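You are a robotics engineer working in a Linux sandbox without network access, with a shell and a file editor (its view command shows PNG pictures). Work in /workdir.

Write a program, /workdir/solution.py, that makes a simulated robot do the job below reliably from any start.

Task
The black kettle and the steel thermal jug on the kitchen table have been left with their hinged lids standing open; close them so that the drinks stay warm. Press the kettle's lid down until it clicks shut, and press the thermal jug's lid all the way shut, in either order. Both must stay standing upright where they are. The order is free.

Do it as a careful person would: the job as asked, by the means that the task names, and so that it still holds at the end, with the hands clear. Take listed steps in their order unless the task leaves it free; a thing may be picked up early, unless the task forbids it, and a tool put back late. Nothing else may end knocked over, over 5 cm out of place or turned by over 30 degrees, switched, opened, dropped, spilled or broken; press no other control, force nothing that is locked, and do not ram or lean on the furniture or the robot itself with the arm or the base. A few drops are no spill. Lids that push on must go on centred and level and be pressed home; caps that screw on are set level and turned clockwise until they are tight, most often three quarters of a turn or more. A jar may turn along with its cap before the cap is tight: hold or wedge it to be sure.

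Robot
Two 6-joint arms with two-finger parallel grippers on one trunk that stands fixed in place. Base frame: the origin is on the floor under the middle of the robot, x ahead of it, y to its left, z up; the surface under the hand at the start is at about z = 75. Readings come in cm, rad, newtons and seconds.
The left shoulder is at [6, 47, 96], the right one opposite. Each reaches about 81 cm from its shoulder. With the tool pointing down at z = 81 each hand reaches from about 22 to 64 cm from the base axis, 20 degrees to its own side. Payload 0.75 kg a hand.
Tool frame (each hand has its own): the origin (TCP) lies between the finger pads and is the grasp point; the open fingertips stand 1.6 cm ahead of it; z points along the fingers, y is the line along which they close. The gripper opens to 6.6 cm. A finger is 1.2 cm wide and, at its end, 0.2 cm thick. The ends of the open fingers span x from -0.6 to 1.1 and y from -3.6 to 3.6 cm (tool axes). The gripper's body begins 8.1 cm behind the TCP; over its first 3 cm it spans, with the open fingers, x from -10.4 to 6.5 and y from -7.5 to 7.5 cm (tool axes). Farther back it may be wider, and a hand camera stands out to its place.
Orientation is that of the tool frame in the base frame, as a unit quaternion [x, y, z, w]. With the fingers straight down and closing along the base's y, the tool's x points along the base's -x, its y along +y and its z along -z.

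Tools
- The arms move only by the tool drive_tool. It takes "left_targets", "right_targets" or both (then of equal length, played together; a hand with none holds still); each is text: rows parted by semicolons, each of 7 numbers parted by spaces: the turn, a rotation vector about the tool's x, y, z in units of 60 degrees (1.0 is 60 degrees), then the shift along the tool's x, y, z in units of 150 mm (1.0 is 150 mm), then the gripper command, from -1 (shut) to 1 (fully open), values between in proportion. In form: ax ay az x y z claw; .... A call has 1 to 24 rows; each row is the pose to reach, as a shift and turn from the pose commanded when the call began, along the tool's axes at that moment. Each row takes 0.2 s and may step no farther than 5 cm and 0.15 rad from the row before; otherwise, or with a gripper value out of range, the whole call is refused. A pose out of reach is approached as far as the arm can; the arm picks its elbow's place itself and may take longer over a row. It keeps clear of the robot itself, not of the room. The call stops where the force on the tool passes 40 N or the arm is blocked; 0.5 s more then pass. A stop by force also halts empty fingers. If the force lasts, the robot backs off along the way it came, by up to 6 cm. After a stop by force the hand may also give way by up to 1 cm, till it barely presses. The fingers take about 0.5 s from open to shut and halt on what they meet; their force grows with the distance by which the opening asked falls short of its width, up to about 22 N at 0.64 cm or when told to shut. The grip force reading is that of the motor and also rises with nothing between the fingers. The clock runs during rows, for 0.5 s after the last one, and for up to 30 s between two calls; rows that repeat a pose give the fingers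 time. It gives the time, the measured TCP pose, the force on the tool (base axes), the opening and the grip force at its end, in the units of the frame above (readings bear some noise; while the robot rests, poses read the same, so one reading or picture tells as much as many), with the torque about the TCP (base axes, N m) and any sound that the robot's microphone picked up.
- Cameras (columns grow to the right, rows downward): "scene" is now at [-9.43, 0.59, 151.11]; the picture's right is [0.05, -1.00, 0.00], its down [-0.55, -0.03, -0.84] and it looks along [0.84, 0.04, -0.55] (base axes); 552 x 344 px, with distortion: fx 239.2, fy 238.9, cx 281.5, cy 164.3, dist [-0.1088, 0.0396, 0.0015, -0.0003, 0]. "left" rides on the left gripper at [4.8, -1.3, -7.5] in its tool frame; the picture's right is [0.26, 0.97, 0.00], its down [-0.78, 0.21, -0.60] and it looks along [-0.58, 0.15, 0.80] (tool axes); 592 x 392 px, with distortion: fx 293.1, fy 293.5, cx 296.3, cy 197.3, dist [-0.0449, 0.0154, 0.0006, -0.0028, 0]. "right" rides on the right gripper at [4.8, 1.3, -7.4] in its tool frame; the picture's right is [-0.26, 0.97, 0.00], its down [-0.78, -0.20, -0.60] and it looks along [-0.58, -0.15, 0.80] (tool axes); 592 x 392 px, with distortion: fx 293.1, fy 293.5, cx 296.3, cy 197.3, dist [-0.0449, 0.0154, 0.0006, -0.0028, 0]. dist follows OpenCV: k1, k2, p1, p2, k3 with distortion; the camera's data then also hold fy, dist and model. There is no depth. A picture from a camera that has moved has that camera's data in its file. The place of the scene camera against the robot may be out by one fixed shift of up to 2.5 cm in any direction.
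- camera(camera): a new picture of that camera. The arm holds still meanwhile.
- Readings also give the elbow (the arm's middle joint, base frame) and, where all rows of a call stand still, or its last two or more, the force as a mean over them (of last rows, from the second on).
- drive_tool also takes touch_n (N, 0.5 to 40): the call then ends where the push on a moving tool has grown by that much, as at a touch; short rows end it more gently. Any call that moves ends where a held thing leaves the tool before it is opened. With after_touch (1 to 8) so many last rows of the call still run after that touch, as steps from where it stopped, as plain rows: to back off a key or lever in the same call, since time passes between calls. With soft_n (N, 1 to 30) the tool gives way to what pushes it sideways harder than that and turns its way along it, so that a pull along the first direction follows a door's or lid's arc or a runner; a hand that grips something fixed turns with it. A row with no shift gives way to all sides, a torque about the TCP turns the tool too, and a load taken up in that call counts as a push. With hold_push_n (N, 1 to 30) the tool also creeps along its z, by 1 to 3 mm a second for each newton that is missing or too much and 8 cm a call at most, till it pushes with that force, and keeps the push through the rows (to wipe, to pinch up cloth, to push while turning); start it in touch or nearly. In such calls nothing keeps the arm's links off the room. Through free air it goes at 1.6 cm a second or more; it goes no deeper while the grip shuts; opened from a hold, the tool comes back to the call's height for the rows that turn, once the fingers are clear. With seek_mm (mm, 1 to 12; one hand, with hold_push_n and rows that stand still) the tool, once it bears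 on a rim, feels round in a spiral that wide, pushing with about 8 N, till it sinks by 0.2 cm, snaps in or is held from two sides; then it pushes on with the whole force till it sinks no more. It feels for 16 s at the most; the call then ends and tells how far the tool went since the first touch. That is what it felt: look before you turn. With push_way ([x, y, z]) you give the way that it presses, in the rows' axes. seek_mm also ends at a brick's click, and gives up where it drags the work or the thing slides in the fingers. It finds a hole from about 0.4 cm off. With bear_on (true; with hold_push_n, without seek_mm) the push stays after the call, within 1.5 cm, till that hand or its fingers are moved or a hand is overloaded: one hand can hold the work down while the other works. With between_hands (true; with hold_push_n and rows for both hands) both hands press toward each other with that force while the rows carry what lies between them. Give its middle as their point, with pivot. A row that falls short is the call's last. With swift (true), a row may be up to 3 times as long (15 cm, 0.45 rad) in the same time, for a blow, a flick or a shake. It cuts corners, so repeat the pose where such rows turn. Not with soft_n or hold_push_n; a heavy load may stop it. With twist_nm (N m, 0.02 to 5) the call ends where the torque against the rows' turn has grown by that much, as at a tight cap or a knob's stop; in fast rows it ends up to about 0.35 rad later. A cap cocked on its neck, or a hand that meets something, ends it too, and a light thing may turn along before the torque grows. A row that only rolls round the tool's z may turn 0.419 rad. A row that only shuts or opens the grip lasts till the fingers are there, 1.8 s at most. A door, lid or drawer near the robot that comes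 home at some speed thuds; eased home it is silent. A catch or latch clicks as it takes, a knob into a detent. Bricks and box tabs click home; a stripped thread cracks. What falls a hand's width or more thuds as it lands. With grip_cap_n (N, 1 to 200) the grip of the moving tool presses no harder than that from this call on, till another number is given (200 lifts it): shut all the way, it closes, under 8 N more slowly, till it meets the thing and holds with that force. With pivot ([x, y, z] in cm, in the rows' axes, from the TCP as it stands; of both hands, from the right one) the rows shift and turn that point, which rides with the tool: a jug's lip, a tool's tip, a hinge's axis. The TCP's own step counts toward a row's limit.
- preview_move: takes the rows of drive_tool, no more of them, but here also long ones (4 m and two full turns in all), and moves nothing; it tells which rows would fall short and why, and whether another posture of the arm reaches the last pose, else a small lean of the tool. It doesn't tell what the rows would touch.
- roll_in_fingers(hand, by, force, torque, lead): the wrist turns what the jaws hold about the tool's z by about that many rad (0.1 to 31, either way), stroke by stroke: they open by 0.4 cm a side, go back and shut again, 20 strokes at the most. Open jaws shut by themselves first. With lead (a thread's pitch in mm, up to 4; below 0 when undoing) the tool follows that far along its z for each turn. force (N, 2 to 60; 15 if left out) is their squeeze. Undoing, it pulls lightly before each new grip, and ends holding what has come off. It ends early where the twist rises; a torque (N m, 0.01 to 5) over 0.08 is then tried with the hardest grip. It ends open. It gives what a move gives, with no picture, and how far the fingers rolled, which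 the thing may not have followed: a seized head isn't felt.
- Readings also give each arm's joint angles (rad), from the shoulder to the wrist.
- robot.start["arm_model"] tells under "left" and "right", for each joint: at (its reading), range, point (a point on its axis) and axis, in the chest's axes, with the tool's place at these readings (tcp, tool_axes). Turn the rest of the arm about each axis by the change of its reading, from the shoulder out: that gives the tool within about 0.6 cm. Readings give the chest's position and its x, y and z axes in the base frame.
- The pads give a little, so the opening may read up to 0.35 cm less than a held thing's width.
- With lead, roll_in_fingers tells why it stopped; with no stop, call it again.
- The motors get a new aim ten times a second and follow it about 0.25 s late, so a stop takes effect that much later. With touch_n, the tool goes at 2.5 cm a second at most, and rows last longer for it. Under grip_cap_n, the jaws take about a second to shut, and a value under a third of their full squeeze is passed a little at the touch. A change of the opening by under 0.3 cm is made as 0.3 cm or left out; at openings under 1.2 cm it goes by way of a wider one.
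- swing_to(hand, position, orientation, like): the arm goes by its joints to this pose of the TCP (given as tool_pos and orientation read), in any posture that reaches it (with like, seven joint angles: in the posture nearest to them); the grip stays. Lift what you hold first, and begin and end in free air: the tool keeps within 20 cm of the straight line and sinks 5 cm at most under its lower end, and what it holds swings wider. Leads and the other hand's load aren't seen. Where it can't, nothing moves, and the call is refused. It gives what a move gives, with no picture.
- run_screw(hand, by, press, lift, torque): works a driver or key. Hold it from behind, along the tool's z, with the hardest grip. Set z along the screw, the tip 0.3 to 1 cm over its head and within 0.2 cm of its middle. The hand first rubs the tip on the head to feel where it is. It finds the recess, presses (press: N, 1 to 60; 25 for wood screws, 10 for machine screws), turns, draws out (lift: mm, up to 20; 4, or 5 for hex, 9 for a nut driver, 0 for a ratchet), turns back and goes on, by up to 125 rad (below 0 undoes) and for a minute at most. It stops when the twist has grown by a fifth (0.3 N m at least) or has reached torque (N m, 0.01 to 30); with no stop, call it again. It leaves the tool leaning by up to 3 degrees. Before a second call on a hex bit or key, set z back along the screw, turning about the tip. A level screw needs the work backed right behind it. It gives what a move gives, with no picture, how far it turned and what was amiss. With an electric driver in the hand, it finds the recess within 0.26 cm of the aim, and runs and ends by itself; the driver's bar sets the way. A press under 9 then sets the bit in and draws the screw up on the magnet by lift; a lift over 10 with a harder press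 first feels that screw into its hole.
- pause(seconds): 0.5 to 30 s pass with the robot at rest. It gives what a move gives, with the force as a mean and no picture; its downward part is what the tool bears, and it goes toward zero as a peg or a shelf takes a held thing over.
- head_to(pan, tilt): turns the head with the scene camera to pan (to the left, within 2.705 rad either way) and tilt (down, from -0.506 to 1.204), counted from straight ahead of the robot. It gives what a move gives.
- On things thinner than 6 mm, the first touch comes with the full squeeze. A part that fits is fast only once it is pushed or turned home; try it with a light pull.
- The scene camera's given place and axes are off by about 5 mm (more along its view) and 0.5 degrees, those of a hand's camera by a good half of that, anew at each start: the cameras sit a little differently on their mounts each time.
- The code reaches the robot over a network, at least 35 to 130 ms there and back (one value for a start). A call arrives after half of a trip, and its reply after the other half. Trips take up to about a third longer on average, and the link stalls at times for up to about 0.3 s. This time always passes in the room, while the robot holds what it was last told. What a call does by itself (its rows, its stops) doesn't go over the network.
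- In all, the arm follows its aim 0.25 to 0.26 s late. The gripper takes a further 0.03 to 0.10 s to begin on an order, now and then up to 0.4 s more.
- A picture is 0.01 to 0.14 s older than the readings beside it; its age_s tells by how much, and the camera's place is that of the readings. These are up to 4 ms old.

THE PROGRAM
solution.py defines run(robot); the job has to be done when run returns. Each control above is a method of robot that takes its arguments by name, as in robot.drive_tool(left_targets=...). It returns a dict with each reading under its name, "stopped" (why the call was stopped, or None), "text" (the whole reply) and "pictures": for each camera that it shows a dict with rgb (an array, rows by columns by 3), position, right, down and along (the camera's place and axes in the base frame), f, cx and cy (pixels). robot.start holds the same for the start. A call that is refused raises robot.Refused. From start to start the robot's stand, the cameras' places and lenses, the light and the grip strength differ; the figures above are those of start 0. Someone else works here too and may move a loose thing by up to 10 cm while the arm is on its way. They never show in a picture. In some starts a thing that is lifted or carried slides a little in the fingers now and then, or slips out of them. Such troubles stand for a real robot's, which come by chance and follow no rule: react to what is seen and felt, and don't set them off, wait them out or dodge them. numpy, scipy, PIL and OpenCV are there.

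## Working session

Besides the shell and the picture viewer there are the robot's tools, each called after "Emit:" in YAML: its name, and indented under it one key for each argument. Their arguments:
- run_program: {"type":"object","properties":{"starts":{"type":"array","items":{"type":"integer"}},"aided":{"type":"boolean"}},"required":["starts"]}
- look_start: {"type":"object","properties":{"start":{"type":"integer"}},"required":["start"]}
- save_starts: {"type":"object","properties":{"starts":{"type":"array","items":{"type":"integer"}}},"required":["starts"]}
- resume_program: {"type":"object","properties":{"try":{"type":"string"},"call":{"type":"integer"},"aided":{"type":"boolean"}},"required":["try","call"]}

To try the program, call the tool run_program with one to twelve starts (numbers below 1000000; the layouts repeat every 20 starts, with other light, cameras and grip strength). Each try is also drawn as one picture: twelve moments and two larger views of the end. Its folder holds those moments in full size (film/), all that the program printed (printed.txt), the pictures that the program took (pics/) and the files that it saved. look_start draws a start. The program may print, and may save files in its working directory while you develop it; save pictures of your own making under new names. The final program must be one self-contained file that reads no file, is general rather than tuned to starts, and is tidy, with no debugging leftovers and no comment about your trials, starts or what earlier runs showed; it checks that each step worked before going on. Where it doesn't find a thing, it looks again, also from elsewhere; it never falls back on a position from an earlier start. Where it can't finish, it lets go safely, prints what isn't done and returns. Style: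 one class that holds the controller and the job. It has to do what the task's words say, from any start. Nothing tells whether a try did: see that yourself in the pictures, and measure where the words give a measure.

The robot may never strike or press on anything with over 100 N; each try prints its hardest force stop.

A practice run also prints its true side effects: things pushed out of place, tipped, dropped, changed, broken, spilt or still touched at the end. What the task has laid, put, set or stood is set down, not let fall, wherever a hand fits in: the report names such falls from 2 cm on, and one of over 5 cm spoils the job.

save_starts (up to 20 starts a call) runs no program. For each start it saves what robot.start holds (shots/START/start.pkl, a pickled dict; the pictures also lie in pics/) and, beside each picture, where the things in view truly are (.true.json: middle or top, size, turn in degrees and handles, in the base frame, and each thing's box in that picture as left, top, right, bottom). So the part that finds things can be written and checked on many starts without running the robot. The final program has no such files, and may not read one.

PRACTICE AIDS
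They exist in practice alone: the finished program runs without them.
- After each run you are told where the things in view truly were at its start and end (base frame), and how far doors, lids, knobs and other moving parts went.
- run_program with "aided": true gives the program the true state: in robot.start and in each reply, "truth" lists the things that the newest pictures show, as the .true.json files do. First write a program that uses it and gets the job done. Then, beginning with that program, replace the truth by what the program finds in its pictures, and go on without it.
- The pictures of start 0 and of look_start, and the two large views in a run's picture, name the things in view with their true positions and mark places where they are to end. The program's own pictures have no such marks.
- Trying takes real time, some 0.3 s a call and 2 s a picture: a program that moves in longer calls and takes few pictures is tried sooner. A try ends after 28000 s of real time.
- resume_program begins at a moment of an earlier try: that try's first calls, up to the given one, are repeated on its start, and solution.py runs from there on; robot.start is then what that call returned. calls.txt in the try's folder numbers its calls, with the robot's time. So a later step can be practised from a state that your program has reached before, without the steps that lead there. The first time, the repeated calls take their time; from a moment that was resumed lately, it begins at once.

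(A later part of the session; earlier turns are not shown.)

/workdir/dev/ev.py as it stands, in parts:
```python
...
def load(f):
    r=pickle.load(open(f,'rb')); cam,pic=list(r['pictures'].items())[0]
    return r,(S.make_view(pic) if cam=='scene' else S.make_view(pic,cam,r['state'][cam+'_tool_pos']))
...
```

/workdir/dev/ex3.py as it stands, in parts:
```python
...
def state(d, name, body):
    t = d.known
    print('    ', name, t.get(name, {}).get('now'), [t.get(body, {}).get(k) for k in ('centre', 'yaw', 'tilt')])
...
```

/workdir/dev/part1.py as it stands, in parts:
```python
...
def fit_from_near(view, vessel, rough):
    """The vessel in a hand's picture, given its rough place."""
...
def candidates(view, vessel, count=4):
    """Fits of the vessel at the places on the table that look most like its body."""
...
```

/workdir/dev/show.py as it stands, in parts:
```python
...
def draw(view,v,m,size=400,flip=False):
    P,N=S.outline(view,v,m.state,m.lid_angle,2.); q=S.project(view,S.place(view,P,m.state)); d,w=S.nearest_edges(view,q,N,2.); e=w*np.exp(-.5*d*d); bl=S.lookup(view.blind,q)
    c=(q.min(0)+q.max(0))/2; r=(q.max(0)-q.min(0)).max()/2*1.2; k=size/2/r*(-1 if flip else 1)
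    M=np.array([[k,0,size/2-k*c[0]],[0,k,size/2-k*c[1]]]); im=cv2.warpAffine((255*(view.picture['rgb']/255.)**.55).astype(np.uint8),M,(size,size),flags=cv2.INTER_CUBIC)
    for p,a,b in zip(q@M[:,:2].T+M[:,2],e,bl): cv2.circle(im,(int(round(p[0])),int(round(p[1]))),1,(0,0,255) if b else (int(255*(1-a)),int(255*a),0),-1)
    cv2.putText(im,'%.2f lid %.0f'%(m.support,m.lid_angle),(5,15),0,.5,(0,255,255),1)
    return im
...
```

View /workdir/pics/s.png

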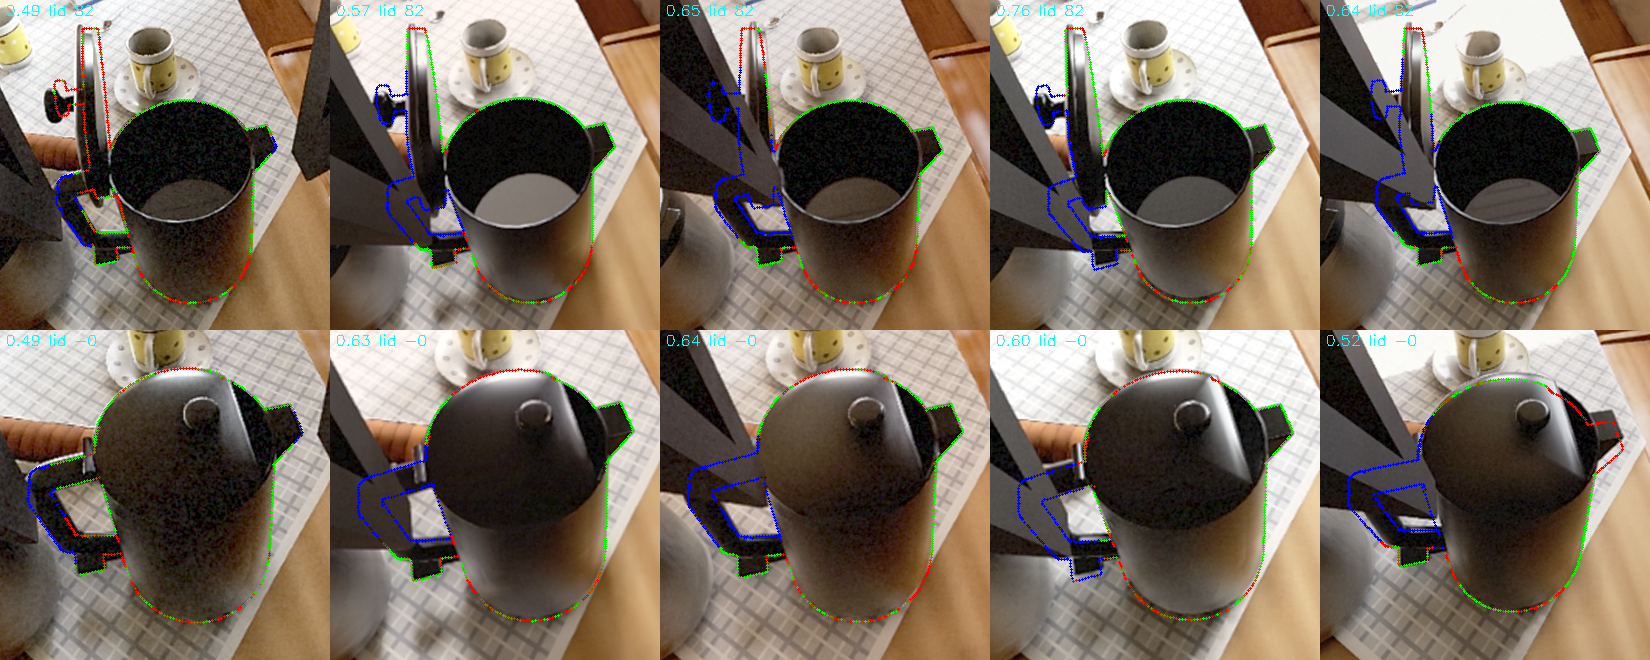

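```bash
cd /workdir && cat solution.py && ls dev runs | head -80
```

```text
"""Shut the hinged lids of the kettle and of the thermal jug.

Each vessel is found by matching the outline of a simple solid model to the edges in a
picture: roughly with the scene camera, then closely with the camera of the hand that will
do the work.  That hand leads the lid round its hinge with two fingertips and presses it home.

Lengths are in cm.  A vessel's own frame stands on the table under its axis, with x toward
the spout; the hinge lies on the other side, along y.
"""
from types import SimpleNamespace

import cv2
import numpy as np
from scipy.ndimage import map_coordinates, maximum_filter
from scipy.spatial.transform import Rotation

UP = np.array([0.0, 0.0, 1.0])
TABLE_Z = 75.0
SEARCH_X, SEARCH_Y = (20.0, 80.0), (-50.0, 50.0)
HEAD_POSES = ((0.0, 0.85), (0.35, 0.8), (-0.35, 0.8), (0.0, 0.6))    # pan, tilt
SIDE = {"left": 1.0, "right": -1.0}
PARK = np.array([28.0, 36.0, 114.0])     # of the left hand; the right one mirrors it
CLEAR_Z = 112.0                          # the tool passes over open lids at this height
FINGERTIP = 1.6                          # ahead of the TCP
FULL_OPENING = 6.6
MAX_ROWS = 24
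MIN_SUPPORT = 0.5                        # share of an outline that must lie on edges
SHUT_ANGLE = 6.0                         # degrees; a lid seen flatter than this is down
MOVED = 1.5                              # a vessel seen this far off has been moved
ATTEMPTS = 5

# The open fingers as the right hand's camera sees them, in units of the focal length.
FINGERS = (((1.1, 0.7), (0.77, 0.7), (0.37, 0.0), (0.27, -0.33), (1.1, -0.22)),
           ((-0.41, 0.7), (-1.1, 0.7), (-1.1, 0.22), (-0.33, -0.18), (-0.26, -0.04)))


# ---------------------------------------------------------------- the vessels' shapes

def turn(vector):
    return Rotation.from_rotvec(vector).as_matrix()


def ring(radius, z, x=0.0, count=48):
    angle = np.linspace(0, 2 * np.pi, count, endpoint=False)
    return np.column_stack([x + radius * np.cos(angle), radius * np.sin(angle), np.full(count, z)])


def lathe(*profile, x=0.0, count=48):
    """A round solid from (radius, z) pairs."""
    return np.vstack([ring(radius, z, x, count) for radius, z in profile])


def slab(half_width, *corners):
    """A prism from (x, z) corners."""
    return np.array([[x, side * half_width, z] for x, z in corners for side in (-1, 1)])


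def tube(radius, *path):
    """Rounded rods along (x, z) points."""
    ball = lathe(*[(radius * np.cos(a), radius * np.sin(a)) for a in np.linspace(-1.3, 1.3, 5)], count=12)
    return [np.vstack([ball + [x, 0, z] for x, z in ends]) for ends in zip(path, path[1:])]


# body, fittings and lid are lists of convex solids; the lid's are given shut, from the hinge.
# bands are circles on the body: (points, 1 if lighter outside else -1, seen from one side only).
# The fingertips meet the lid `reach` from the hinge, `opening` apart, and press with `forces`.
KETTLE = SimpleNamespace(
    name="kettle",
    body=[lathe((7.45, 0.5), (7.45, 1.4), (6.25, 20.1))],
    fittings=[slab(1.3, (5.5, 19.95), (8.15, 19.95), (6.2, 16.1)),
              slab(1.1, (-9.4, 2.0), (-9.4, 2.7), (-12.1, 2.0), (-12.1, 2.7)),
              *tube(0.88, (-6.1, 18.9), (-10.5, 18.4), (-11.4, 16.0), (-11.5, 7.4), (-10.3, 6.2), (-7.0, 4.6))],
    lid=[np.minimum(lathe((6.1, -0.65), (6.1, 0.45), x=6.7), [10.6, np.inf, np.inf]),
         lathe((1.2, 1.9), (1.2, 2.4), x=8.3, count=16),
         lathe((0.5, 0.5), (0.5, 1.9), x=8.3, count=8)],
    bands=[],
    hinge=np.array([-6.75, 0.0, 20.3]), open_angle=82.0, lid_top=0.6,
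    reach=8.2, opening=6.6, latches=True, forces=(5, 7, 9, 11, 13, 15, 18, 21, 24, 27))

JUG = SimpleNamespace(
    name="thermal jug",
    body=[lathe((7.25, 0.1), (6.27, 14.0)), lathe((6.3, 13.8), (6.27, 17.5))],
    fittings=[slab(1.2, (5.5, 17.15), (7.25, 17.15), (5.8, 15.25)),
              *tube(0.92, (-5.9, 16.6), (-10.1, 16.0), (-12.1, 11.5), (-12.85, 4.7))],
    lid=[lathe((5.56, -0.5), (5.56, 0.05), x=5.72),
         slab(1.0, (0.3, 0.3), (0.3, -0.2), (-3.4, 0.65), (-3.4, 0.15))],
    bands=[(ring(5.63, 17.65), -1, False), (ring(5.18, 17.65), 1, False), (ring(6.3, 13.8), 1, True)],
    hinge=np.array([-5.76, 0.0, 18.1]), open_angle=75.0, lid_top=0.1,
    reach=8.2, opening=4.6, latches=False, forces=(4, 7, 10, 13, 16))

VESSELS = (KETTLE, JUG)


def lid_turn(angle):
    return turn([0.0, -np.radians(angle), 0.0])


def solids(vessel, lid_angle):
    """All of a vessel's solids; with no lid angle, its round body alone."""
    if lid_angle is None:
        return vessel.body
    swing = lid_turn(lid_angle)
    return vessel.body + vessel.fittings + [part @ swing.T + vessel.hinge for part in vessel.lid]


# ---------------------------------------------------------------- seeing
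# A state is x, y, z and yaw of a vessel, then the rotation vector by which the camera's
# true attitude differs from the one that is read.

def make_view(picture, hand=None, tcp=None):
    """A picture, prepared for matching.  A hand's camera errs by a turn about its TCP."""
    grey = picture["rgb"].astype(np.float32).mean(axis=2)
    blind = np.zeros(grey.shape, np.uint8)
    if hand:
        for finger in FINGERS:
            corners = np.array(finger) * [-SIDE[hand] * picture["f"], picture["f"]] + [picture["cx"], picture["cy"]]
            cv2.fillPoly(blind, [corners.astype(np.int32)], 1)
        blind = cv2.dilate(blind, np.ones((15, 15), np.uint8))
    blind[:2] = blind[-2:] = blind[:, :2] = blind[:, -2:] = 1
    tone, soft = (np.sqrt(cv2.GaussianBlur(grey, (0, 0), blur) + 8) for blur in (0.9, 2.0))
    return SimpleNamespace(
        picture=picture, tone=tone, blind=blind > 0,
        slope=np.stack(np.gradient(soft)[::-1], axis=-1) * (blind == 0)[..., None],
        pivot=np.array(tcp if hand else picture["position"], float))


def project(view, points):
    picture = view.picture
    local = (points - picture["position"]) @ np.array([picture["right"], picture["down"], picture["along"]]).T
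    x, y = (np.clip(local[..., k] / np.maximum(local[..., 2], 0.1), -2, 2) for k in (0, 1))
    k1, k2, p1, p2, k3 = picture["dist"]
    r2 = x * x + y * y
    radial = 1 + r2 * (k1 + r2 * (k2 + r2 * k3))
    column = picture["f"] * (x * radial + 2 * p1 * x * y + p2 * (r2 + 2 * x * x)) + picture["cx"]
    row = picture["fy"] * (y * radial + p1 * (r2 + 2 * y * y) + 2 * p2 * x * y) + picture["cy"]
    return np.stack([column, row], axis=-1)


def place(view, points, state):
    """Points of a vessel, where the camera as it is read would have them."""
    world = points @ turn(state[3] * UP).T + state[:3]
    return (world - view.pivot) @ turn(state[4:]) + view.pivot


def lookup(image, pixels):
    index = np.clip(np.rint(pixels), 0, np.array(image.shape[1::-1]) - 1).astype(int)
    return image[index[..., 1], index[..., 0]]


def trace(view, points, state, gap):
    """A convex solid's outline: its corners, and evenly spaced points, pixels and normals."""
    pixels = project(view, place(view, points, state))
    hull = cv2.convexHull(pixels.astype(np.float32), returnPoints=False)[:, 0]
    corners, following = pixels[hull], np.roll(hull, -1)
    sides = pixels[following] - corners
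    lengths = np.linalg.norm(sides, axis=1) + 1e-9
    starts = np.r_[0, np.cumsum(lengths)]
    stations = np.arange(gap / 2, starts[-1], gap)
    k = np.searchsorted(starts, stations) - 1
    share = ((stations - starts[k]) / lengths[k])[:, None]
    return SimpleNamespace(
        corners=corners, sides=sides, pixels=corners[k] + share * sides[k],
        points=(1 - share) * points[hull[k]] + share * points[following[k]],
        normals=sides[k][:, ::-1] * [1, -1] / lengths[k, None])


def uncovered(pixels, traces):
    free = np.ones(len(pixels), bool)
    for other in traces:
        offset = pixels[:, None] - other.corners
        free &= (other.sides[:, 0] * offset[..., 1] <= other.sides[:, 1] * offset[..., 0]).any(axis=1)
    return free


def outline(view, vessel, state, lid_angle, gap=3.0):
    """Points on the vessel's visible edges, and for each the picture's way to its lighter side."""
    traces = [trace(view, solid, state, gap) for solid in solids(vessel, lid_angle)]
    points, normals = [], []
    for own in traces:
        seen = uncovered(own.pixels + 1.5 * own.normals, [other for other in traces if other is not own])
        points.append(own.points[seen])
        normals.append(own.normals[seen])
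    for circle, lighter, one_sided in vessel.bands:
        band = trace(view, circle, state, gap)
        seen = uncovered(band.pixels, traces[len(vessel.body):])
        if one_sided:
            eye = turn(-state[3] * UP) @ (view.picture["position"] - state[:3]) - band.points
            facing = (band.points * eye)[:, :2].sum(axis=1)
            seen &= facing > 0.2 * circle[0, 0] * np.linalg.norm(eye, axis=1)
        points.append(band.points[seen])
        normals.append(lighter * band.normals[seen])
    return np.vstack(points), np.vstack(normals)


def grid(xs, ys, zs=(0.0,)):
    return np.stack(np.meshgrid(xs, ys, zs, indexing="ij"), axis=-1).reshape(-1, 3)


def agreement(view, vessel, state, lid_angle, shifts):
    """How well the blurred picture bears out the outline, for each shift of the vessel."""
    points, normals = outline(view, vessel, state, lid_angle, gap=4.0)
    slope = lookup(view.slope, project(view, place(view, points, state) + shifts[:, None]))
    return (np.tanh((slope * normals).sum(axis=-1) / 0.3) - 0.2).sum(axis=1)


def best_shift(view, vessel, states, lid_angles, shifts):
    """The state and lid angle that agree best, each tried at all the shifts."""
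    trials = [(agreement(view, vessel, state, angle, shifts), state, angle) for state in states for angle in lid_angles]
    scores, state, angle = max(trials, key=lambda trial: trial[0].max())
    return state + np.r_[shifts[scores.argmax()], 0, 0, 0, 0], angle


def nearest_edges(view, pixels, normals, reach):
    """For each pixel: the way along its normal to a dark-to-light edge, and how clear that is."""
    steps = np.arange(-reach - 1, reach + 1.01, 0.5)
    line = pixels[:, None] + steps[:, None] * normals[:, None]
    tone = map_coordinates(view.tone, [line[..., 1], line[..., 0]], order=1, mode="nearest")
    rise, steps = (tone[:, 4:] - tone[:, :-4]) / 2, steps[3:-3]
    before, peak, after = rise[:, :-2], rise[:, 1:-1], rise[:, 2:]
    crest = peak * (peak >= np.maximum(before, after))
    best = np.arange(len(pixels)), (crest * np.exp(-0.5 * (steps / reach) ** 2)).argmax(axis=1)
    bend = np.minimum(before - 2 * peak + after, -1e-6)
    offset = (steps + np.clip(0.25 * (before - after) / bend, -0.5, 0.5))[best]
    return offset, np.clip((crest[best] - 0.06) / 0.25, 0, 1) * ~lookup(view.blind, pixels)


def refine(view, vessel, state, lid_angle, prior, spread, reaches):
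    """Pull the outline onto the edges; the state keeps within about `spread` of `prior`."""
    for reach in reaches:
        points, normals = outline(view, vessel, state, lid_angle)
        pixels = project(view, place(view, points, state))
        offset, weight = nearest_edges(view, pixels, normals, reach)
        weight = weight / (1 + (2.5 * offset / reach) ** 2) / 4
        jacobian = np.column_stack([
            ((project(view, place(view, points, state + step)) - pixels) * normals).sum(axis=1) / 1e-4
            for step in 1e-4 * np.eye(7)])
        state = state + np.linalg.solve(jacobian.T @ (weight[:, None] * jacobian) + np.diag(spread ** -2),
                                        jacobian.T @ (weight * offset) + (prior - state) / spread ** 2)
    return state


def evidence(view, vessel, state, lid_angle):
    """How firmly each point of the outline that is in sight lies on an edge, from 0 to 1."""
    points, normals = outline(view, vessel, state, lid_angle, gap=2.0)
    pixels = project(view, place(view, points, state))
    offset, clear = nearest_edges(view, pixels, normals, 2.0)
    return (clear * np.exp(-0.5 * offset ** 2))[~lookup(view.blind, pixels)]


def fit(view, vessel, state, lid_angle, prior, spread, reach):
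    """Settle a nearly right state and the lid's angle in turn."""
    state = refine(view, vessel, state, lid_angle, prior, spread, np.linspace(reach, 3, 4))
    for angles in (np.linspace(0, vessel.open_angle, 16), np.arange(-4.0, 4.1)):
        if len(angles) < 16:
            angles = np.unique(np.clip(lid_angle + angles, 0, vessel.open_angle))
        lid_angle = max(angles, key=lambda angle: (evidence(view, vessel, state, angle) - 0.35).sum())
        state = refine(view, vessel, state, lid_angle, prior, spread, (3, 2.5, 2))
    marks = evidence(view, vessel, state, lid_angle)
    return SimpleNamespace(state=state, lid_angle=lid_angle, support=marks.sum() / max(len(marks), 80))


def fit_from_afar(view, vessel, state, lid_angle):
    prior = np.r_[state[:2], TABLE_Z, state[3], 0, 0, 0]
    return fit(view, vessel, state, lid_angle, prior, np.array([5, 5, 1.0, 0.3, 0.005, 0.005, 0.005]), 4)


def fit_from_near(view, vessel, rough):
    """The vessel in a hand's picture, given its rough place."""
    prior = np.r_[rough.state[:2], TABLE_Z, rough.state[3], 0, 0, 0]
    span = np.arange(-6, 6.1, 0.5)
    turned = [prior + np.r_[0, 0, 0, yaw, 0, 0, 0] for yaw in (-0.1, 0, 0.1)]
    state, lid_angle = best_shift(view, vessel, turned, {0.0, rough.lid_angle, vessel.open_angle},
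                                  grid(span, span, (-1.5, 0, 1.5)))
    return fit(view, vessel, state, lid_angle, prior, np.array([3, 3, 0.6, 0.04, 0.04, 0.04, 0.035]), 8)


def candidates(view, vessel, count=4):
    """Fits of the vessel at the places on the table that look most like its body."""
    tile = np.arange(10.0)
    scores = np.block([[agreement(view, vessel, np.r_[x + 5, y + 5, TABLE_Z, 0, 0, 0, 0], None,
                                  grid(tile - 5, tile - 5)).reshape(10, 10)
                        for y in np.arange(*SEARCH_Y, 10)] for x in np.arange(*SEARCH_X, 10)])
    peaks = np.argwhere(scores == maximum_filter(scores, size=9))
    span = np.arange(-2, 2.1, 0.5)
    for i, j in sorted(peaks, key=lambda peak: -scores[tuple(peak)])[:count]:
        turned = [np.r_[SEARCH_X[0] + i, SEARCH_Y[0] + j, TABLE_Z, yaw, 0, 0, 0]
                  for yaw in np.radians(np.arange(-180, 180, 12))]
        yield fit_from_afar(view, vessel, *best_shift(view, vessel, turned, (0.0, vessel.open_angle), grid(span, span)))


def apart(one, other):
    return np.linalg.norm(one.state[:2] - other.state[:2])


def find_vessels(view):
    """The vessels in a picture, by name.  The best match takes its place first."""
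    matches = [(vessel.name, match) for vessel in VESSELS for match in candidates(view, vessel)]
    found = {}
    for name, match in sorted(matches, key=lambda item: -item[1].support):
        if match.support >= MIN_SUPPORT and name not in found and all(apart(match, o) > 11 for o in found.values()):
            found[name] = match
    return found
dev:
ev.py
ex1.py
ex2.py
ex3.py
jug.json
kettle.json
kin.py
lib.py
part1.py
shape.py
show.py
show2.py
vis0.py

runs:
002_start1
003_start2
004_start2
005_start0
005_start1
005_start10
005_start11
005_start12
005_start3
005_start4
005_start5
005_start6
005_start7
005_start8
005_start9
```

```bash
cd /workdir && cat dev/ex3.py dev/lib.py dev/kin.py dev/ev.py
```

```text
Z=np.array([0,0,1.])
def frame(u, lean, leandir):
    x = u
    R = np.column_stack([x, np.cross(-Z, x), -Z])
    ax = np.cross(-Z, leandir); ax /= np.linalg.norm(ax)
    return Rot.from_rotvec(ax * np.radians(lean)).as_matrix() @ R
def state(d, name, body):
    t = d.known
    print('    ', name, t.get(name, {}).get('now'), [t.get(body, {}).get(k) for k in ('centre', 'yaw', 'tilt')])
def close(d, robot, hand, name, body, r, h, back, grip, forces):
    arm = Arm(robot.start, hand)
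    sh = np.array([6, 47 if hand == 'left' else -47, 0])
    def geo():
        t = d.known[name]
        piv = np.array(t['pivot']); ax = np.array(t['axis']); ax /= np.linalg.norm(ax); u = np.cross(Z, ax)
        ld = (piv - sh) * [1, 1, 0]; ld /= np.linalg.norm(ld)
        return t, piv, u, ld
    def view(tag):
        t, piv, u, ld = geo()
        c = piv + back * u
        for k, w in enumerate([np.array([1., 0, 0]), ld]):
            p = c - 12 * w; p[2] = piv[2] + 18.5
            R = frame(-w, 0, w)
            if arm.ik(p, R)[1] > .1: R = frame(-w, 10, ld)
            d.go(hand, p, R, quiet=True); d.shot(hand, tag + 'view%d' % k); d.shot('scene', tag + 'view%d' % k)
            if tag: break
    view('')
    for _ in range(3):
        t, piv, u, ld = geo()
        def P(th, hh=h):
            c, s = np.cos(np.radians(th)), np.sin(np.radians(th))
            return piv + r * (c * u + s * Z) + hh * (-s * u + c * Z) - 1.6 * R[:, 2]
        for lean in range(0, 50, 5):
            R = frame(-u, lean, ld)
            p0 = P(t['now'], h + 4.5)
            hi = p0.copy(); hi[2] = 112
            q, e, m = arm.ik(hi, R)
            if e < .1 and m > .3: break
        print('lean', lean, q)
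        d.go(hand, hi, R); d.shot(hand, 'hi'); d.shot('scene', 'hi')
        if np.linalg.norm(geo()[1] - piv) < .5: break
    d.grip[hand] = grip
    d.go(hand, p0, R); d.shot('scene', 'p0'); state(d, name, body)
    d.go(hand, P(t['now']), R, step=.7); state(d, name, body)
    for a, b in [(t['now'], 45), (45, 10)]:
        d.drive(hand, [(P(th), R) for th in np.linspace(a, b, 9)[1:]]); state(d, name, body)
        if b == 45: d.shot('scene', 'mid')
    d.drive(hand, [(P(th), R) for th in np.linspace(10, -4, 21)[1:]]); state(d, name, body)
    for f in forces:
        rep = d.drive(hand, [d.cmd[hand]] * 8, hold_push_n=f, push_way=list(R.T @ -Z)); print('force', f); state(d, name, body)
        if 'click' in str(rep.get('heard')): break
    d.cmd[hand] = d.pose(hand)
    d.grip[hand] = 1
    p = d.pose(hand)[0]; p[2] = 112
    d.go(hand, p, R); state(d, name, body)
    view('shut')
def run(robot):
    d = Dev(robot)
    robot.head_to(pan=0.0, tilt=0.85)
    d.go('left', [28, 36, 114], DOWN, quiet=True)
    d.go('right', [28, -36, 114], DOWN, quiet=True)
    d.shot('scene', 'first')
    close(d, robot, 'right', 'kettle lid', 'kettle', 8.3, 1., 6.6, 1, (6, 9, 12, 16, 20))
    d.go('right', [28, -36, 114], DOWN, quiet=True)
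    close(d, robot, 'left', 'jug lid', 'thermal jug', 8., .6, 5.7, .4, (3, 6))
    d.go('left', [28, 36, 114], DOWN, quiet=True); d.shot('scene', 'end')
import numpy as np, pickle, cv2
from scipy.spatial.transform import Rotation as Rot

DOWN = np.diag([-1., 1., -1.])
def Rz(a): return Rot.from_euler('z', a, degrees=True).as_matrix()
def Ry(a): return Rot.from_euler('y', a, degrees=True).as_matrix()
def Rx(a): return Rot.from_euler('x', a, degrees=True).as_matrix()

class Dev:
    def __init__(self, robot):
        self.r = robot; self.last = robot.start; self.n = 0; self.known={}; self.watch(robot.start)
        self.cmd = {h: self.pose(h) for h in ('left', 'right')}
        self.grip = {'left': 1., 'right': 1.}
    def pose(self, h):
        return np.array(self.last[h + '_tool_pos'], float), Rot.from_quat(self.last[h + '_orientation']).as_matrix()
    def rows(self, h, poses):
        p0, R0 = self.cmd[h]
        out = []
        for p, R in poses:
            v = np.r_[Rot.from_matrix(R0.T @ R).as_rotvec() / (np.pi / 3), R0.T @ (p - p0) / 15., self.grip[h]]
            out.append(' '.join('%.5f' % x for x in v))
        return '; '.join(out)
    def drive(self, h, poses, quiet=False, **kw):
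        rep = self.r.drive_tool(**{h + '_targets': self.rows(h, poses)}, **kw)
        self.last = rep
        self.cmd[h] = poses[-1] if not rep['stopped'] else self.pose(h)
        p, R = self.pose(h)
        if 'hold_push_n' in kw or np.linalg.norm(p - self.cmd[h][0]) > 2.2: self.cmd[h] = (p, R)
        self.watch(rep)
        if 'heard' in rep: print('HEARD', rep['heard'])
        if not quiet:
            print(h, 't', rep['clock'], 'cmd', np.round(poses[-1][0], 2), 'at', p, 'dR', np.round(np.degrees(Rot.from_matrix(R @ poses[-1][1].T).as_rotvec()), 1), 'F', rep[h + '_force'], 'stop', rep['stopped'], {k: v for k, v in rep.items() if 'sound' in k})
        return rep
    def go(self, h, p, R=None, step=3., **kw):
        p0, R0 = self.cmd[h]
        if R is None: R = R0
        p = np.array(p, float)
        rv = Rot.from_matrix(R0.T @ R).as_rotvec()
        n = int(max(np.linalg.norm(p - p0) / step, np.linalg.norm(rv) / .12) + 1)
        poses = [(p0 + (p - p0) * k / n, R0 @ Rot.from_rotvec(rv * k / n).as_matrix()) for k in range(1, n + 1)]
        for i in range(0, n, 24):
            rep = self.drive(h, poses[i:i + 24], **kw)
            if rep['stopped']: break
        return rep
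    def shot(self, cam, tag=''):
        rep = self.r.camera(camera=cam)
        self.watch(rep); rep['state'] = {k: v for k, v in self.last.items() if k not in ('pictures', 'truth', 'text')}; rep['known'] = dict(self.known)
        pickle.dump(rep, open('shot_%03d_%s_%s.pkl' % (self.n, cam, tag), 'wb')); self.n += 1
        return rep
    def watch(self, rep):
        for t in rep.get('truth', []):
            o = self.known.get(t['name'])
            if o and t['name'] in ('kettle', 'thermal jug') and (np.linalg.norm(np.subtract(o['centre'], t['centre'])) > .5): print('MOVED', t['name'], o['centre'], o['yaw'], t['centre'], t['yaw'], rep.get('clock'))
            self.known[t['name']] = t
    def truth(self, rep=None):
        return {t['name']: t for t in (rep or self.last)['truth']}
class Arm:
    def __init__(self, start, hand):
        m = start['arm_model'][hand]
        self.idx = [i for i, a in enumerate(m['axis']) if np.linalg.norm(a) > .5]
        self.at = np.array(m['at'])[self.idx]
        self.lim = np.array(m['range'])[self.idx]
        self.pt = np.array(m['point'])[self.idx] + np.array(start['chest position'])
        self.ax = np.array(m['axis'])[self.idx]; self.ax /= np.linalg.norm(self.ax, axis=1)[:, None]
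        self.tcp = np.array(m['tcp']) + np.array(start['chest position'])
        self.R0 = Rot.from_matrix(np.array(m['tool_axes']).T).as_matrix()
    def fk(self, q):
        R = np.eye(3); t = np.zeros(3); pts = []; axs = []
        for a, p, d in zip(self.ax, self.pt, q - self.at):
            pts.append(R @ p + t); axs.append(R @ a)
            Q = Rot.from_rotvec(a * d).as_matrix()
            t = t + R @ (p - Q @ p); R = R @ Q
        return R @ self.tcp + t, R @ self.R0, np.array(pts), np.array(axs)
    def ik(self, p, R, q=None):
        q = self.at.copy() if q is None else q.copy()
        for _ in range(60):
            pp, RR, pts, axs = self.fk(q)
            e = np.r_[p - pp, 20 * Rot.from_matrix(R @ RR.T).as_rotvec()]
            if np.linalg.norm(e) < .02: break
            J = np.vstack([np.cross(axs, pp - pts).T, 20 * axs.T])
            dq = np.linalg.solve(J.T @ J + 1. * np.eye(6), J.T @ e)
            q = q + dq * min(1, .3 / np.abs(dq).max())
        return q, np.linalg.norm(e), np.minimum(q - self.lim[:, 0], self.lim[:, 1] - q).min()
import sys,time,glob,pickle,numpy as np
sys.path.insert(0,'.'); import solution as S
np.set_printoptions(precision=1,suppress=True,linewidth=170,floatmode='fixed')
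def load(f):
    r=pickle.load(open(f,'rb')); cam,pic=list(r['pictures'].items())[0]
    return r,(S.make_view(pic) if cam=='scene' else S.make_view(pic,cam,r['state'][cam+'_tool_pos']))
def err(m,known,v):
    t=known['kettle lid' if v is S.KETTLE else 'jug lid']; ax=np.array(t['axis']); u=np.cross([0,0,1],ax/np.linalg.norm(ax)); p=np.array(t['pivot'])-v.hinge[0]*u
    return np.r_[m.state[:3]-[p[0],p[1],75],(np.degrees(m.state[3]-np.arctan2(u[1],u[0]))+180)%360-180,m.lid_angle-t['now'],100*m.support]
def stat(tag,E):
    E=np.array(E); print('%-22s'%tag,'mean',E.mean(0),'sd',E.std(0),'max',np.abs(E).max(0)[:5],'minsup %.0f'%E[:,5].min())
if __name__=='__main__':
  v,hand=(S.KETTLE,'right') if sys.argv[1]=='k' else (S.JUG,'left'); R={}
  for d in sorted(glob.glob('runs/005_*')):
    for tag in ('first','end'):
        r,view=load(glob.glob(d+f'/*scene_{tag}.pkl')[0]); t=time.process_time(); c=list(S.candidates(view,v)); t=time.process_time()-t
        c.sort(key=lambda m:-m.support); good=[m for m in c if np.linalg.norm(err(m,r['known'],v)[:2])<5]; bad=[m for m in c if not any(m is g for g in good)]
        if not good: print('MISS',d,tag); continue
        R.setdefault(tag,[]).append(err(good[0],r['known'],v)); R.setdefault(tag+' false',[]).append([0,0,0,0,100*bad[0].support,100*(good[0].support-bad[0].support)])
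        if tag=='first': rough=good[0]
    for f in sorted(glob.glob(d+f'/*{hand}_*view*.pkl')):
        r,view=load(f); m=S.fit_from_near(view,v,rough); R.setdefault(f.split('_',4)[-1],[]).append(err(m,r['known'],v))
    for tag in ('hi','p0','mid'):
        r,view=load(sorted(glob.glob(d+f'/*scene_{tag}.pkl'))[0 if v is S.KETTLE else -1]); m=S.fit_from_afar(view,v,rough.state,rough.lid_angle); e=err(m,r['known'],v); e[:3]=m.state[:3]-rough.state[:3]; R.setdefault('scene '+tag,[]).append(e)
  print(v.name,'t',t)
  for k in R: stat(k,R[k])
```

```bash
cd /workdir && cat dev/show2.py dev/show.py; ls runs/005_start7 | head -40; OMP_NUM_THREADS=1 python3 dev/ev.py k
```

```text
import sys; sys.path.insert(0,'dev'); from show import *
ims=[]; v=S.KETTLE
for n in sys.argv[1:]:
    d='runs/005_start'+n
    r,view=load(glob.glob(d+'/*scene_first.pkl')[0]); m0=max(S.candidates(view,v),key=lambda m:m.support)
    for tag in ('view0','shutview0'):
        r,view=load(glob.glob(d+f'/*right_{tag}.pkl')[0]); m=S.fit_from_near(view,v,m0); print(n,tag,err(m,r['known'],v),np.degrees(m.state[4:]))
        a=r['known']['kettle lid']['now']; m.state=S.refine(view,v,m.state,a,np.r_[m0.state[:2],75,m0.state[3],0,0,0],np.array([3, 3, 0.6, 0.02, 0.04, 0.04, 0.035]),(8,6,4,3,2,2)); m.lid_angle=a
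        print('    ',err(m,r['known'],v),np.degrees(m.state[4:]),np.array([(S.evidence(view,v,m.state,a)-.35).sum() for a in (0,3,6,10,20,40,60,78,82)]))
        ims.append(draw(view,v,m,flip=True,size=330))
cv2.imwrite('pics/s.png',np.vstack([np.hstack(ims[0::2]),np.hstack(ims[1::2])])[...,::-1])
import sys; sys.path.insert(0,'dev'); from ev import *
import cv2
def draw(view,v,m,size=400,flip=False):
    P,N=S.outline(view,v,m.state,m.lid_angle,2.); q=S.project(view,S.place(view,P,m.state)); d,w=S.nearest_edges(view,q,N,2.); e=w*np.exp(-.5*d*d); bl=S.lookup(view.blind,q)
    c=(q.min(0)+q.max(0))/2; r=(q.max(0)-q.min(0)).max()/2*1.2; k=size/2/r*(-1 if flip else 1)
    M=np.array([[k,0,size/2-k*c[0]],[0,k,size/2-k*c[1]]]); im=cv2.warpAffine((255*(view.picture['rgb']/255.)**.55).astype(np.uint8),M,(size,size),flags=cv2.INTER_CUBIC)
    for p,a,b in zip(q@M[:,:2].T+M[:,2],e,bl): cv2.circle(im,(int(round(p[0])),int(round(p[1]))),1,(0,0,255) if b else (int(255*(1-a)),int(255*a),0),-1)
    cv2.putText(im,'%.2f lid %.0f'%(m.support,m.lid_angle),(5,15),0,.5,(0,255,255),1)
    return im
if __name__=='__main__':
    ims=[]; d='runs/005_start'+sys.argv[1]
    for v,hand in ((S.KETTLE,'right'),(S.JUG,'left')):
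        r,view=load(glob.glob(d+'/*scene_first.pkl')[0]); m=max(S.candidates(view,v),key=lambda m:m.support); ims.append(draw(view,v,m)); print(err(m,r['known'],v))
        r,view=load(glob.glob(d+f'/*{hand}_view0.pkl')[0]); m=S.fit_from_near(view,v,m); ims.append(draw(view,v,m,flip=True)); print(err(m,r['known'],v))
    cv2.imwrite('pics/s.png',np.hstack(ims)[...,::-1])
calls.txt
film
film.png
pics
printed.txt
shot_000_scene_first.pkl
shot_001_right_view0.pkl
shot_002_scene_view0.pkl
shot_003_right_view1.pkl
shot_004_scene_view1.pkl
shot_005_right_hi.pkl
shot_006_scene_hi.pkl
shot_007_scene_p0.pkl
shot_008_scene_mid.pkl
shot_009_right_shutview0.pkl
shot_010_scene_shutview0.pkl
shot_011_left_view0.pkl
shot_012_scene_view0.pkl
shot_013_left_view1.pkl
shot_014_scene_view1.pkl
shot_015_left_hi.pkl
shot_016_scene_hi.pkl
shot_017_scene_p0.pkl
shot_018_scene_mid.pkl
shot_019_left_shutview0.pkl
shot_020_scene_shutview0.pkl
shot_021_scene_end.pkl
solution.py
kettle t 1.2647611929999982
first                  mean [  0.2   0.3  -0.8  -0.2 -28.1  80.4] sd [ 1.1  1.0  0.4  0.2 38.2  2.5] max [ 2.5  2.0  1.6  0.6 81.9] minsup 74
first false            mean [ 0.0  0.0  0.0  0.0 43.2 37.2] sd [0.0 0.0 0.0 0.0 3.7 4.4] max [ 0.0  0.0  0.0  0.0 52.3] minsup 27
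end                    mean [ 0.2  0.2 -0.6  0.4 20.0 78.6] sd [ 1.1  1.0  0.4  0.3 29.8  2.8] max [ 2.4  1.8  1.4  1.2 82.0] minsup 74
end false              mean [ 0.0  0.0  0.0  0.0 42.3 36.3] sd [0.0 0.0 0.0 0.0 2.9 2.4] max [ 0.0  0.0  0.0  0.0 49.3] minsup 32
view0.pkl              mean [  0.1  -0.2  -0.1   0.1 -48.1  63.8] sd [ 0.8  0.8  0.6  1.2 39.9  8.8] max [ 1.5  2.6  1.3  2.3 81.9] minsup 49
view1.pkl              mean [-0.0 -0.0 -0.1  0.1  0.1 65.6] sd [0.5 0.7 0.5 1.0 0.0 6.6] max [1.0 2.0 1.3 1.5 0.1] minsup 53
shutview0.pkl          mean [ 0.0 -0.1  0.1 -0.3  6.6 59.1] sd [ 1.0  0.9  0.5  1.0 10.8  5.9] max [ 2.4  2.4  0.9  2.3 39.3] minsup 49
scene hi               mean [  0.0  -0.0  -0.0  -0.2 -35.4  79.7] sd [ 0.0  0.0  0.1  0.3 39.5  1.8] max [ 0.1  0.1  0.2  0.6 81.9] minsup 76
scene p0               mean [  0.0  -0.0  -0.1  -0.2 -68.4  79.0] sd [ 0.0  0.0  0.1  0.3 30.2  1.7] max [ 0.1  0.1  0.2  0.8 81.9] minsup 76
scene mid              mean [-0.1  0.0  0.2  0.2 20.2 76.7] sd [ 0.0  0.0  0.1  0.3 30.2  2.2] max [ 0.1  0.1  0.2  0.8 77.3] minsup 74
```

```bash
cd /workdir && cat > dev/show3.py <<'E'
import sys; sys.path.insert(0,'dev'); from show import *
ims=[]; v=S.KETTLE
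for n in sys.argv[1:]:
    d='runs/005_start'+n
    r,view=load(glob.glob(d+'/*scene_first.pkl')[0]); m0=max(S.candidates(view,v),key=lambda m:m.support)
    row=[]
    for tag in ('view1','shutview0','hi'):
        r,view=load(glob.glob(d+f'/*right_{tag}.pkl')[0]); m=S.fit_from_near(view,v,m0); print(n,tag,err(m,r['known'],v),np.degrees(m.state[4:]))
        row.append(draw(view,v,m,flip=True,size=400))
    ims.append(np.hstack(row))
cv2.imwrite('pics/s.png',np.vstack(ims)[...,::-1])
E
OMP_NUM_THREADS=1 python3 dev/show3.py 7 11
```

```text
7 view1 [-0.2  0.3  0.5 -0.4  0.1 77.6] [-3.2 -1.9  0.5]
7 shutview0 [-2.4  1.4  0.3 -2.3  2.0 51.8] [-0.9 -0.3  1.8]
7 hi [-1.1  0.2  0.1  0.1 -1.9 53.6] [-1.8 -1.1 -0.0]
11 view1 [ 0.3 -2.0 -1.3 -1.0  0.1 54.5] [0.9 0.3 0.7]
11 shutview0 [ 0.3 -2.4 -0.0 -0.9  0.0 49.1] [ 1.5 -0.5  1.1]
11 hi [ -0.6  -1.7  -0.1  -0.7 -81.9  43.6] [ 0.5 -0.7  0.4]
```

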